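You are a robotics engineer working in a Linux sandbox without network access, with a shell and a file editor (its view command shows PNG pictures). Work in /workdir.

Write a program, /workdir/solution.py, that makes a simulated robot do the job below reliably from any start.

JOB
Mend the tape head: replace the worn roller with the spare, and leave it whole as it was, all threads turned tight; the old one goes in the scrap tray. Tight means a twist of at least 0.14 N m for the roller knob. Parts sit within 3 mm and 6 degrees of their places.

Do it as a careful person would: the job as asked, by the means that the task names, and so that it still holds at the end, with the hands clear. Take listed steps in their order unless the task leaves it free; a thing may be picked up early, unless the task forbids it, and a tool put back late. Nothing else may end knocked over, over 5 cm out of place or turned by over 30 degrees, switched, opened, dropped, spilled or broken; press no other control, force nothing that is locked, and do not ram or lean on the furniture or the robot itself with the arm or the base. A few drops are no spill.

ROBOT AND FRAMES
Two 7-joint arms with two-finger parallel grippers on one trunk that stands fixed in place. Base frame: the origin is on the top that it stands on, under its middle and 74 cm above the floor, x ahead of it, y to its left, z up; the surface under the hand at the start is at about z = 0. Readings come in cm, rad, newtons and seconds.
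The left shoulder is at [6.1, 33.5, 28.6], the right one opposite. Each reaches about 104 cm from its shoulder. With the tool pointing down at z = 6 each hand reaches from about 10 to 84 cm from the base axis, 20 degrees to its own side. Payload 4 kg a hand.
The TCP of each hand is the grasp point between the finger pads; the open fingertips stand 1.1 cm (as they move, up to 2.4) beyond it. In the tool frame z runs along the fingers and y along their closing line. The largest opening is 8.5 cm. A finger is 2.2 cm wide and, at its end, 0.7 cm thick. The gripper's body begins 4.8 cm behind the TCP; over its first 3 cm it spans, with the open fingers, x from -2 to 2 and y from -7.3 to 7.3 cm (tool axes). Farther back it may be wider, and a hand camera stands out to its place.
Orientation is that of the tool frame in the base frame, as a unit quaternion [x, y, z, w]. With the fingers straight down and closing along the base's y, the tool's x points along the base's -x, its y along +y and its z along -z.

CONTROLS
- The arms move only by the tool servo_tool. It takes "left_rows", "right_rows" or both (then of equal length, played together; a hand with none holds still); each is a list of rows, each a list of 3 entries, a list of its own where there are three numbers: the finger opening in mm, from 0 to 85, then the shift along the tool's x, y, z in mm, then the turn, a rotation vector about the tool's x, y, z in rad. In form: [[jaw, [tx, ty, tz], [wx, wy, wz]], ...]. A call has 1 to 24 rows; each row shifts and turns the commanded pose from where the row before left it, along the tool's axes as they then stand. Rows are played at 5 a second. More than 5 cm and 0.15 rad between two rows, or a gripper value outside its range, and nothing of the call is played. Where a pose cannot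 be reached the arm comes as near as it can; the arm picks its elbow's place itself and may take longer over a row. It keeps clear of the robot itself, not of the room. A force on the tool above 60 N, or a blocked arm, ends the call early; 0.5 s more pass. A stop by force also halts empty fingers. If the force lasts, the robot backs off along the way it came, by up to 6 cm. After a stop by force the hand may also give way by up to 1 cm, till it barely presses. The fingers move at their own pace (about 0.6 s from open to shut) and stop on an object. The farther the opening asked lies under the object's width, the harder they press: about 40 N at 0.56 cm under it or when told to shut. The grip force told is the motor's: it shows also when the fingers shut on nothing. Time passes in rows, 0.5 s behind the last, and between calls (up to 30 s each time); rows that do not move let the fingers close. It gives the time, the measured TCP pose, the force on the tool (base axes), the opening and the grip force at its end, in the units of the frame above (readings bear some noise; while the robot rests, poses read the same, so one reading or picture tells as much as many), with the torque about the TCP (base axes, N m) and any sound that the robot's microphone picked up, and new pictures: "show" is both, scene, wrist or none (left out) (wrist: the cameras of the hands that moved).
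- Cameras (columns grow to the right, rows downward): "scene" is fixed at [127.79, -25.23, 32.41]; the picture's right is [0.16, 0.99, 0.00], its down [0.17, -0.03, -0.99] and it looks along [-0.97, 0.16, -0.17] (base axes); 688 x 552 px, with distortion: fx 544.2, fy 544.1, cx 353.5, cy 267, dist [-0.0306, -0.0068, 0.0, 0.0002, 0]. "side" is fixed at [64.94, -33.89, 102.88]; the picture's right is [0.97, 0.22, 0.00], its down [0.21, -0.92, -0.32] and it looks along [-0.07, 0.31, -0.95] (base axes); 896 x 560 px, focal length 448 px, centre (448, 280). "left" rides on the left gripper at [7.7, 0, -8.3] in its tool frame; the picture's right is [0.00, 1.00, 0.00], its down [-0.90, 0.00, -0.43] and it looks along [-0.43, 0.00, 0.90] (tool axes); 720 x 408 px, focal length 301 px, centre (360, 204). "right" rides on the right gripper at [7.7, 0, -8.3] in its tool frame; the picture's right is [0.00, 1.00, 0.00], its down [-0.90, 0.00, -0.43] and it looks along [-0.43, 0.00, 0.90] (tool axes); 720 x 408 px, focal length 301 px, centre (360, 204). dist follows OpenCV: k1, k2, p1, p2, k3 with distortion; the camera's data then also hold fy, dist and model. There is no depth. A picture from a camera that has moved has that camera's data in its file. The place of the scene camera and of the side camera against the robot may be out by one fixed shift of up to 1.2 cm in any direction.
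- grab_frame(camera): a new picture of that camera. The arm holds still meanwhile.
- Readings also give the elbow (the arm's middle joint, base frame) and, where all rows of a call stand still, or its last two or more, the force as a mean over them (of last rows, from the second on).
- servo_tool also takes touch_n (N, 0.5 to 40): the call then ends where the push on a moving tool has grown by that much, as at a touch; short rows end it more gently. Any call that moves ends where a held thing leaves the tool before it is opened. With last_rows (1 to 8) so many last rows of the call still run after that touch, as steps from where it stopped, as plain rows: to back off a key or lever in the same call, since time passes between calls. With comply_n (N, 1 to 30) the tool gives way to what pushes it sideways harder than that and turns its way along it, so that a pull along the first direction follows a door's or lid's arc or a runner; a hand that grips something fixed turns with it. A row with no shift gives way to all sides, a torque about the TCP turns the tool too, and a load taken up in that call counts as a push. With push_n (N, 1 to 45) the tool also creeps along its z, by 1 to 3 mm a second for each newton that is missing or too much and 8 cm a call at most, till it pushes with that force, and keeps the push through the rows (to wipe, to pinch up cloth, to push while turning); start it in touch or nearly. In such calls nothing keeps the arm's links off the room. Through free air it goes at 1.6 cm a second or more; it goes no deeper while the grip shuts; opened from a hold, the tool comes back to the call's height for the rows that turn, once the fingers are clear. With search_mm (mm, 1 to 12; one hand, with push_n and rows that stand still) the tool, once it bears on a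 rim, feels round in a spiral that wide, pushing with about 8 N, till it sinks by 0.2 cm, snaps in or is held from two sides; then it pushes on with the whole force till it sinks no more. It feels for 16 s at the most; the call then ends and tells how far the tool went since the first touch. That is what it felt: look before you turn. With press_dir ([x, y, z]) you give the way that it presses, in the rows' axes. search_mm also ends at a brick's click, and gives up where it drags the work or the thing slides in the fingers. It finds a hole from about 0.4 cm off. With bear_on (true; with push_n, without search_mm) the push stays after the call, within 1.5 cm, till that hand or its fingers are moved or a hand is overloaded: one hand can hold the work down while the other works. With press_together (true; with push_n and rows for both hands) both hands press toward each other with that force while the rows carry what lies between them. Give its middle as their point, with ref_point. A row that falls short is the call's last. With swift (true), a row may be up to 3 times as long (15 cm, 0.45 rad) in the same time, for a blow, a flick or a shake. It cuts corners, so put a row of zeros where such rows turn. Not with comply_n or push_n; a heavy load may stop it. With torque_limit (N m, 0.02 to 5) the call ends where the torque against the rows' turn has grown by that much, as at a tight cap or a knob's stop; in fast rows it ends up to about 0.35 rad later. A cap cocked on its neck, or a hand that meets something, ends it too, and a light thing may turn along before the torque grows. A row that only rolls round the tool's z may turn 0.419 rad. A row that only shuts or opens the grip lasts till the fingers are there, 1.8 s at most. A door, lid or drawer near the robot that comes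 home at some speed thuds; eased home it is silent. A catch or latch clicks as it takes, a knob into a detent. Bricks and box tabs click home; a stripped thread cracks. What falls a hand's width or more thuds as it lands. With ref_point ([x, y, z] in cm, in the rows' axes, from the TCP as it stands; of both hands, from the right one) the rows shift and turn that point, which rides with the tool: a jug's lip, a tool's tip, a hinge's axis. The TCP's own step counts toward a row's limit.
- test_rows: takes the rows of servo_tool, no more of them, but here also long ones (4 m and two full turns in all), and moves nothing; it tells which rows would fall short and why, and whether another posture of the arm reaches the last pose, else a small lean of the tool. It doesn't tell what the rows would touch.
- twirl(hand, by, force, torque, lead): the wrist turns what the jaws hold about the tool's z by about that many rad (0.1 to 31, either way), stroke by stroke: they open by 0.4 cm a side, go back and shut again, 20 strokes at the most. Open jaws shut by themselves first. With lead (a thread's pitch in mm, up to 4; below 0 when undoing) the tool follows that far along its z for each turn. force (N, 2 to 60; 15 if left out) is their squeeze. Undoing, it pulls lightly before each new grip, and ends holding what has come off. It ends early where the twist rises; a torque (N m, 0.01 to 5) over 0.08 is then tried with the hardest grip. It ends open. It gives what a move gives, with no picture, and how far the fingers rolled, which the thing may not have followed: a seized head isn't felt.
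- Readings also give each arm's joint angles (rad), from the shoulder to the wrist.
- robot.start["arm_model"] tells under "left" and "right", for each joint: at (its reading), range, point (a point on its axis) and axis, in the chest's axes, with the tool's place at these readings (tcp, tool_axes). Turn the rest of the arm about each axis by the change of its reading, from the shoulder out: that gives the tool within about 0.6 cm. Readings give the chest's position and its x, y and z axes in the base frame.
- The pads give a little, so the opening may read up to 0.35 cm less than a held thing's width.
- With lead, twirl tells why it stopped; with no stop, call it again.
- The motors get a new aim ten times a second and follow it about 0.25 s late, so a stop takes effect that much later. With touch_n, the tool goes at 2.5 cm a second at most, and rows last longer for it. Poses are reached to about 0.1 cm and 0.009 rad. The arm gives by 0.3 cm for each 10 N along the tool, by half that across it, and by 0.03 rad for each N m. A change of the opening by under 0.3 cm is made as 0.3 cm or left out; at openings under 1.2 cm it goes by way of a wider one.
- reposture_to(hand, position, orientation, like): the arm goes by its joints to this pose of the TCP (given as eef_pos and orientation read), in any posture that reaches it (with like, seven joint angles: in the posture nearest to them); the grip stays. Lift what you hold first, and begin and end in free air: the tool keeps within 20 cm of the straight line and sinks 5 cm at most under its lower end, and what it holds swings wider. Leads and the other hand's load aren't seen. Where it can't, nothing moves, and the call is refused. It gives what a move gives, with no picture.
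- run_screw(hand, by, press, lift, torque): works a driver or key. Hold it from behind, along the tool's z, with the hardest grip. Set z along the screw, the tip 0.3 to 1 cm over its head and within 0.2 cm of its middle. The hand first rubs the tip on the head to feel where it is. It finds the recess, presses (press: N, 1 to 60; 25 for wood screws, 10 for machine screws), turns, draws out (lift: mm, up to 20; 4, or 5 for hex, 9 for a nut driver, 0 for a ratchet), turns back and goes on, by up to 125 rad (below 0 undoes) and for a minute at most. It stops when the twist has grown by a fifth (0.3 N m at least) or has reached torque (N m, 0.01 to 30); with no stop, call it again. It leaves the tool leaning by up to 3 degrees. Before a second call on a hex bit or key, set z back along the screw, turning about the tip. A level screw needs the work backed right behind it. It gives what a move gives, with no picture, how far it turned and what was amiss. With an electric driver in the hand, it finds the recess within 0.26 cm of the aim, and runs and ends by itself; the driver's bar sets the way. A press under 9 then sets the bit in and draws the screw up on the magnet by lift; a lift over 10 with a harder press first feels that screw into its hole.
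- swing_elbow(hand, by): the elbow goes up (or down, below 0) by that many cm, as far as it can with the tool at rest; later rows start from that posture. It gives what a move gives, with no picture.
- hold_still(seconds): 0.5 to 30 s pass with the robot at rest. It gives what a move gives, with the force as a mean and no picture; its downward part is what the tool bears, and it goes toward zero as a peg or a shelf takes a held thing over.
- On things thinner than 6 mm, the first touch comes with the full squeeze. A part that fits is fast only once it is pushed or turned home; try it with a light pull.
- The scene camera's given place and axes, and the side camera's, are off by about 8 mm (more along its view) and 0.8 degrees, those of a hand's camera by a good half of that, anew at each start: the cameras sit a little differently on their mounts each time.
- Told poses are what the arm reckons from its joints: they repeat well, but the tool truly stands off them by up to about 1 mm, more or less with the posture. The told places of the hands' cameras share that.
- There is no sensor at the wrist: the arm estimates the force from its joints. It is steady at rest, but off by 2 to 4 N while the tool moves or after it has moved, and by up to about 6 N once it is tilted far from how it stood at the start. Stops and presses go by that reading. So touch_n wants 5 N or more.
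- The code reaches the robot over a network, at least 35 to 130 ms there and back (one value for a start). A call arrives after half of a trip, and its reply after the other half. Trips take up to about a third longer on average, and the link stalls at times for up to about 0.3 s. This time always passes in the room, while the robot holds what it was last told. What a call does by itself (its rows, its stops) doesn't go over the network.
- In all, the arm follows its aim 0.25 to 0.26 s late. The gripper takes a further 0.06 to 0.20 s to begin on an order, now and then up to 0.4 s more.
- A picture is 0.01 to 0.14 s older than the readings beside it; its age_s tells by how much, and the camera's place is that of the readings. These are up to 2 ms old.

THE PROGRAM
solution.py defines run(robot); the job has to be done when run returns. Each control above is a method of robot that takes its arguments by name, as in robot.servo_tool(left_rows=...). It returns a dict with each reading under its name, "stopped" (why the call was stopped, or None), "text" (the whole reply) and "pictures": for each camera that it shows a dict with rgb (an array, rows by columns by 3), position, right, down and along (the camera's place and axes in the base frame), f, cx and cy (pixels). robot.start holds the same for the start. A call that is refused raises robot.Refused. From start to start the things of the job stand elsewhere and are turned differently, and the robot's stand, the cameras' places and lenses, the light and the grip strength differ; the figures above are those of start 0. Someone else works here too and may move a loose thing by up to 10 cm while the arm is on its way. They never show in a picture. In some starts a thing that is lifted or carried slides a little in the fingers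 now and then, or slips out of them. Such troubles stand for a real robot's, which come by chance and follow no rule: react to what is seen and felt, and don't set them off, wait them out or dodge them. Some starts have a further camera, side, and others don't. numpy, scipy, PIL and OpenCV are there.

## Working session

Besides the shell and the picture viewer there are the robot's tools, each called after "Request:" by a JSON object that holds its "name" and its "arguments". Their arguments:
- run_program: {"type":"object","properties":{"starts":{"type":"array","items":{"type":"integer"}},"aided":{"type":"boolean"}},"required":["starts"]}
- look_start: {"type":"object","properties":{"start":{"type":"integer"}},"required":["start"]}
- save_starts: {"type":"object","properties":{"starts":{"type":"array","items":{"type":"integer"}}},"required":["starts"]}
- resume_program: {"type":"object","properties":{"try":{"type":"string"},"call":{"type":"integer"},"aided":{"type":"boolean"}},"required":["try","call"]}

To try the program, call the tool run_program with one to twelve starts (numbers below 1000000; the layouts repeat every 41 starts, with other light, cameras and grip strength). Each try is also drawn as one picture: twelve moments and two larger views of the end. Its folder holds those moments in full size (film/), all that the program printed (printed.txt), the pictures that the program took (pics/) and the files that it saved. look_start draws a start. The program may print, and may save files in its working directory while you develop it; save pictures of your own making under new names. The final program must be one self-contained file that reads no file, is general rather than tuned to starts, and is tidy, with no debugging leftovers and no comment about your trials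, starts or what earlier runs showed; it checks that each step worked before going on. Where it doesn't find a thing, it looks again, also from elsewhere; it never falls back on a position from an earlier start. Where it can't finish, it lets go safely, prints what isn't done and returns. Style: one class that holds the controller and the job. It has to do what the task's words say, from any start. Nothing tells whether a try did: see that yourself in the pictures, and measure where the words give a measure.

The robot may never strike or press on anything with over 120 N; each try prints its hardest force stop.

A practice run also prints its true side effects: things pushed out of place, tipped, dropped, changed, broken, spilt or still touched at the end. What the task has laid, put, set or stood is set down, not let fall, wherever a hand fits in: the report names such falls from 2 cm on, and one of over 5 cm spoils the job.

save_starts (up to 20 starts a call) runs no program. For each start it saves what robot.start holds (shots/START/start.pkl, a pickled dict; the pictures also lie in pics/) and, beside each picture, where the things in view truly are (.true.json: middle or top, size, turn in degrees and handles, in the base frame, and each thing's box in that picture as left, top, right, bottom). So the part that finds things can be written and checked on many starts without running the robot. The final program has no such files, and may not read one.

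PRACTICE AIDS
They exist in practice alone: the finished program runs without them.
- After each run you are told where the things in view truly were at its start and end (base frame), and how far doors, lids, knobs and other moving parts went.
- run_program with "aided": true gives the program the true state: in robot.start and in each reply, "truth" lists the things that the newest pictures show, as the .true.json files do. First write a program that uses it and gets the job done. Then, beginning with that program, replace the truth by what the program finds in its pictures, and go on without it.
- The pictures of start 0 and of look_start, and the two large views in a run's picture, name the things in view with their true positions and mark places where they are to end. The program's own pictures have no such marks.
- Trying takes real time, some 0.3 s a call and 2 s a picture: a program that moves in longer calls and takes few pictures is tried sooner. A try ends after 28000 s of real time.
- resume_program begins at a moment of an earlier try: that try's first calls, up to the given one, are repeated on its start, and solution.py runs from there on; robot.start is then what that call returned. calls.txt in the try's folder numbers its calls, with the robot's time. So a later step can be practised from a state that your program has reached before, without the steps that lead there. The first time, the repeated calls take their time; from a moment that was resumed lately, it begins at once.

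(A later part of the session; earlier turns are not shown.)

View /workdir/runs/041_start2087/film.png

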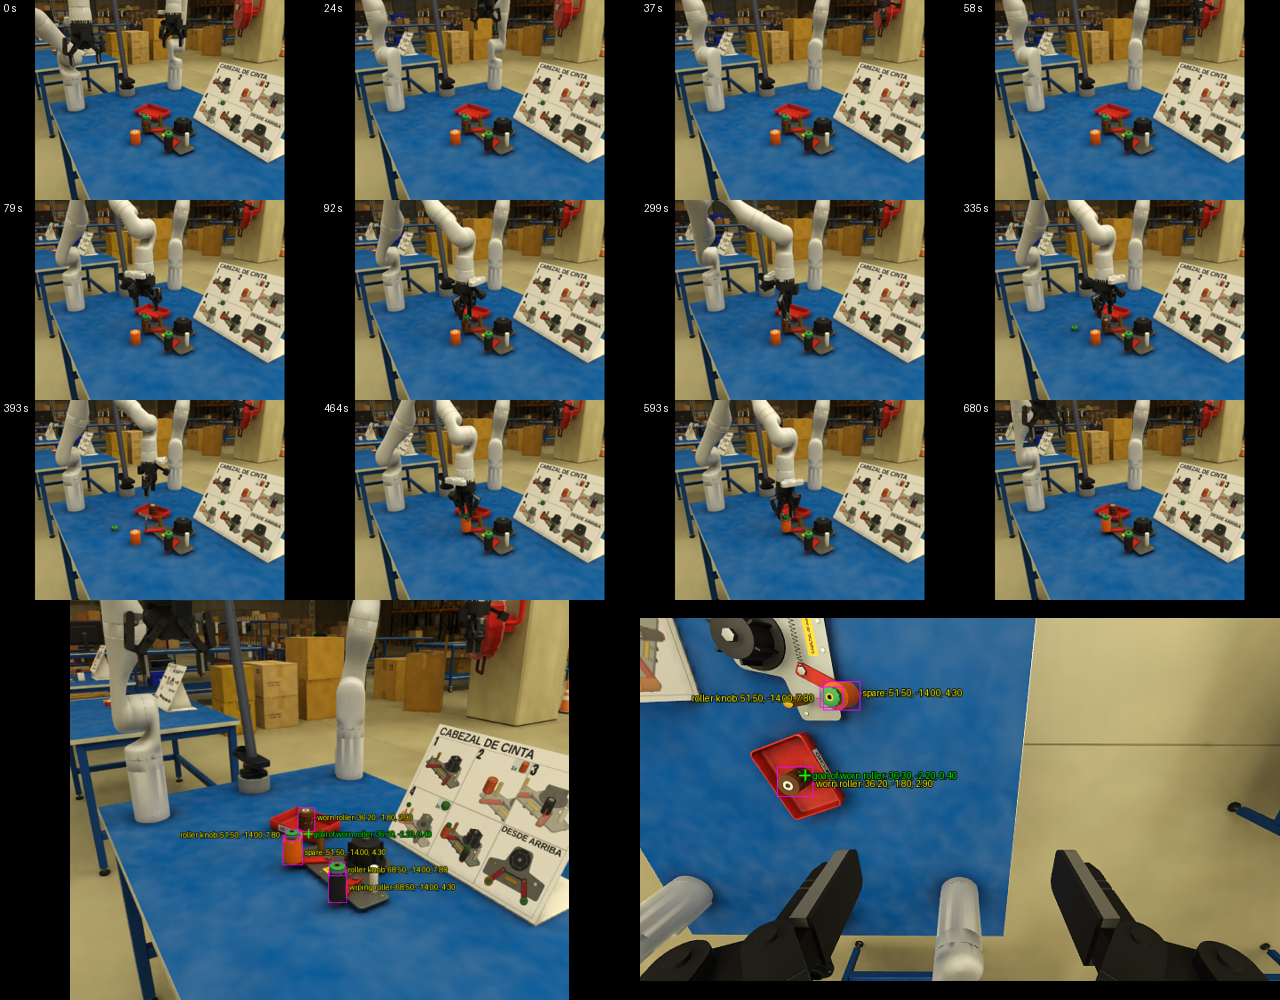

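View /workdir/runs/040_start2083/film.png

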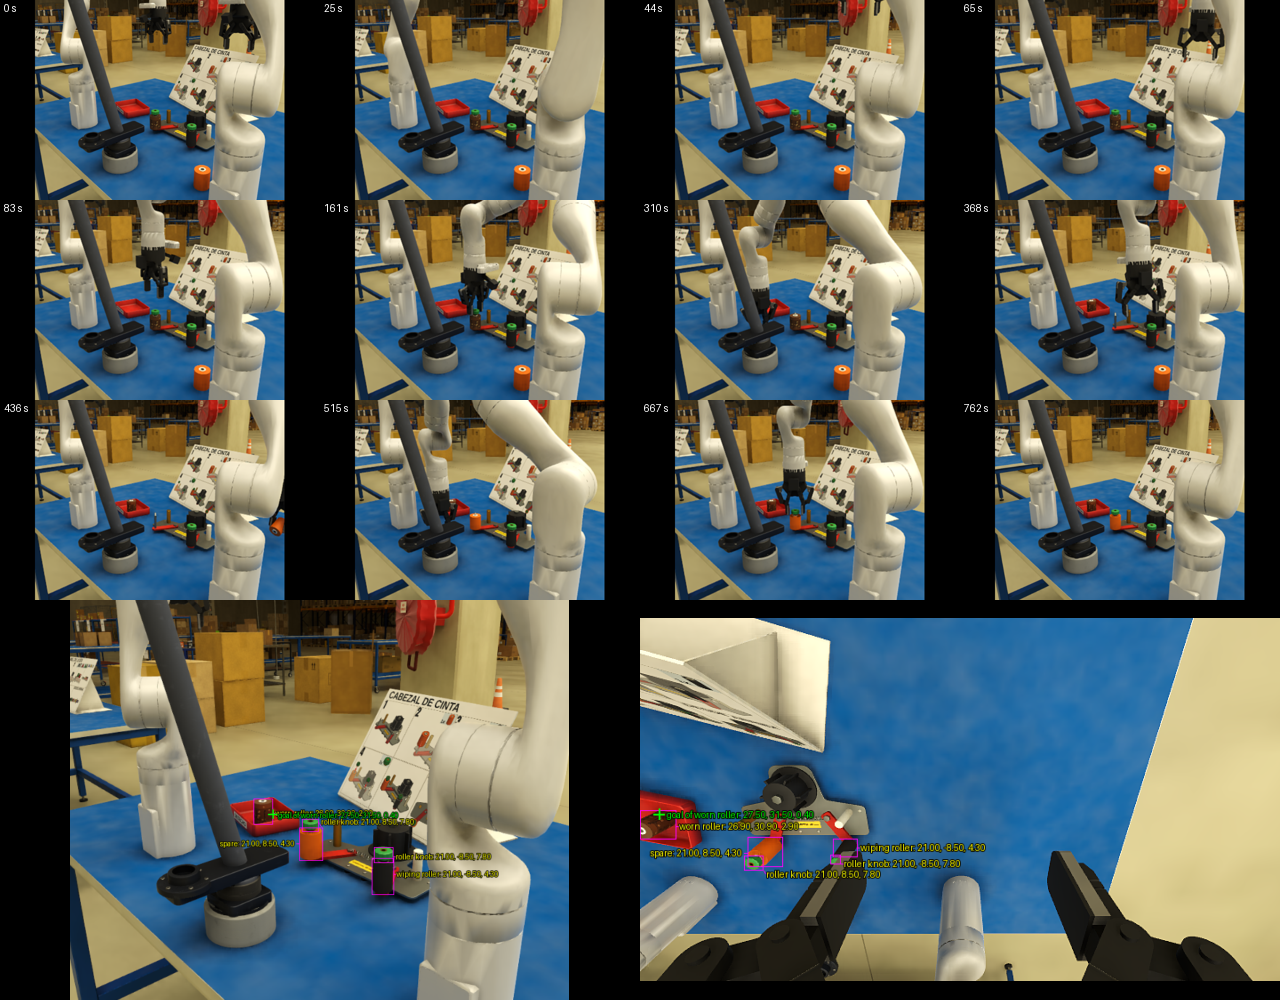

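```bash
cd /workdir && cmp main.py solution.py && cmp solution.py runs/041_start2087/solution.py && echo same; awk '$1>=85 && $1<=175 {printf "%s:%s:%s  ", $1,$2,substr($4,1,4)} END{print ""}' runs/041_start2087/calls.txt; ls runs/041_start2087/pics | grep png | tr '\n' ' '; cat runs/03[89]_*/printed.txt runs/04[01]_*/printed.txt | sort | uniq -c
```

```text
same
85:325.7:grab  86:325.8:test  87:327.4:serv  88:327.5:grab  89:327.7:test  90:330.7:serv  91:330.8:grab  92:332.4:serv  93:332.5:test  94:335.3:serv  95:337.9:serv  96:338.6:serv  97:340.5:serv  98:342.1:serv  99:344.1:serv  100:345.6:hold  101:346.9:serv  102:348.2:serv  103:348.4:test  104:350.9:serv  105:351.0:grab  106:352.5:serv  107:352.6:test  108:354.8:serv  109:355.0:grab  110:355.1:test  111:356.7:serv  112:356.7:grab  113:356.9:test  114:358.5:serv  115:358.6:grab  116:358.7:test  117:360.3:serv  118:360.4:grab  119:362.1:serv  120:362.1:test  121:363.7:serv  122:363.8:grab  123:366.8:serv  124:367.5:serv  125:367.6:grab  126:368.8:serv  127:370.0:serv  128:371.0:serv  129:372.2:serv  130:373.3:serv  131:373.7:test  132:376.9:serv  133:377.0:grab  134:377.1:grab  135:382.5:serv  136:382.6:grab  137:383.9:serv  138:385.0:serv  139:386.6:serv  140:386.7:test  141:388.5:serv  142:388.5:grab  143:390.0:serv  144:390.1:test  145:391.5:serv  146:391.5:grab  147:391.7:test  148:393.4:serv  149:393.5:grab  150:393.7:test  151:396.3:serv  152:396.4:grab  153:396.6:test  154:398.1:serv  155:398.2:grab  156:400.2:serv  157:400.2:test  158:402.2:serv  159:402.3:grab  160:405.3:serv  161:405.3:grab  162:406.5:serv  163:407.7:serv  164:409.0:serv  165:410.2:serv  166:411.3:serv  167:411.4:grab  168:411.7:test  169:414.3:serv  170:414.3:grab  171:416.4:serv  172:416.5:grab  173:422.0:serv  174:424.9:serv  175:424.9:grab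  
000_left.png 000_right.png 000_scene.png 000_side.png 010_left.png 013_left.png 016_left.png 020_left.png 028_right.png 031_right.png 034_right.png 038_right.png 047_right.png 050_right.png 054_right.png 057_right.png 061_right.png 064_right.png 068_right.png 091_right.png 095_right.png 102_right.png 105_right.png 108_right.png 123_right.png 128_right.png 131_right.png 134_right.png 137_right.png 141_right.png 144_right.png 153_right.png 154_right.png 156_right.png 162_right.png 166_right.png 170_right.png 173_right.png 176_right.png 180_right.png 182_right.png 188_right.png 192_right.png 194_right.png 197_right.png 204_right.png 207_right.png 210_right.png 214_right.png 218_right.png 220_right.png 226_right.png 229_right.png 231_right.png 270_right.png 273_right.png       1 The knob held a twist of at least 0.24 N m.
      1 The knob held a twist of at least 0.28 N m.
      7 The knob held a twist of at least 0.29 N m.
      5 The knob held a twist of at least 0.30 N m.
      7 The knob held a twist of at least 0.31 N m.
      2 The knob held a twist of at least 0.32 N m.
      6 The knob held a twist of at least 0.33 N m.
      1 The knob held a twist of at least 0.34 N m.
      1 The knob held a twist of at least 0.35 N m.
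      3 The knob held a twist of at least 0.36 N m.
      3 The knob held a twist of at least 0.37 N m.
      1 The knob held a twist of at least 0.38 N m.
      1 The knob held a twist of at least 0.39 N m.
      1 The knob held a twist of at least 0.42 N m.
      1 The knob held a twist of at least 0.45 N m.
     41 The tape head is mended.
      2 fit_knob: the knob has slid up in the fingers
      1 fit_spare: stopped in row 10 (right hand): the held thing left the tool; the commanded pose is now the measured one
      1 scrap_worn_roller: stopped in row 8 (right hand): the held thing left the tool; the commanded pose is now the measured one
```

```bash
cd /workdir && python3 -c "
import cv2,numpy as np
im=[cv2.imread(f'runs/041_start2087/pics/{n}_right.png') for n in (131,134,144,156)]
cv2.imwrite('dev/slip2087.png',np.vstack([np.hstack(im[:2]),np.hstack(im[2:])]))"
```

```text
(no output)
```

View /workdir/dev/slip2087.png

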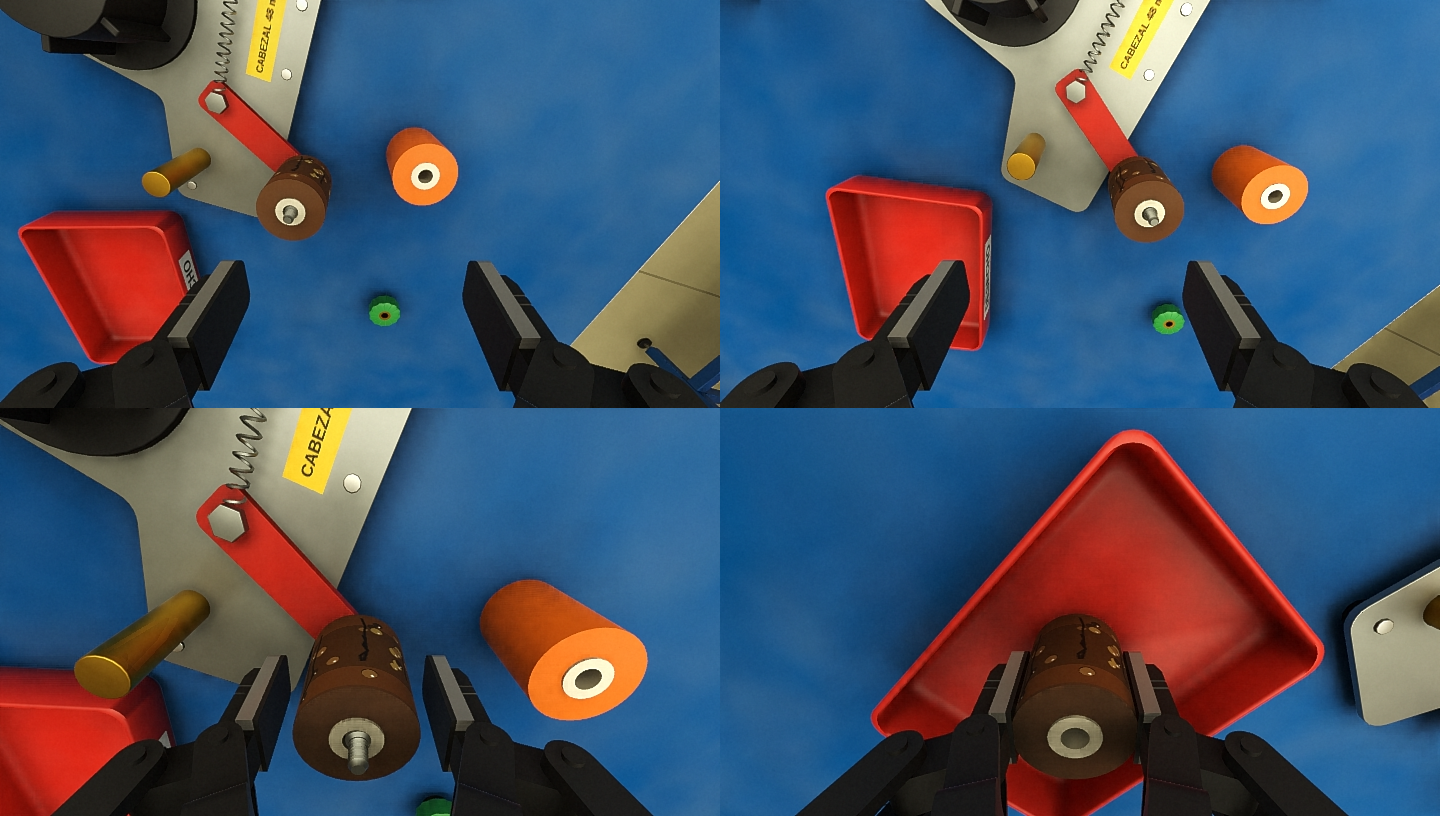

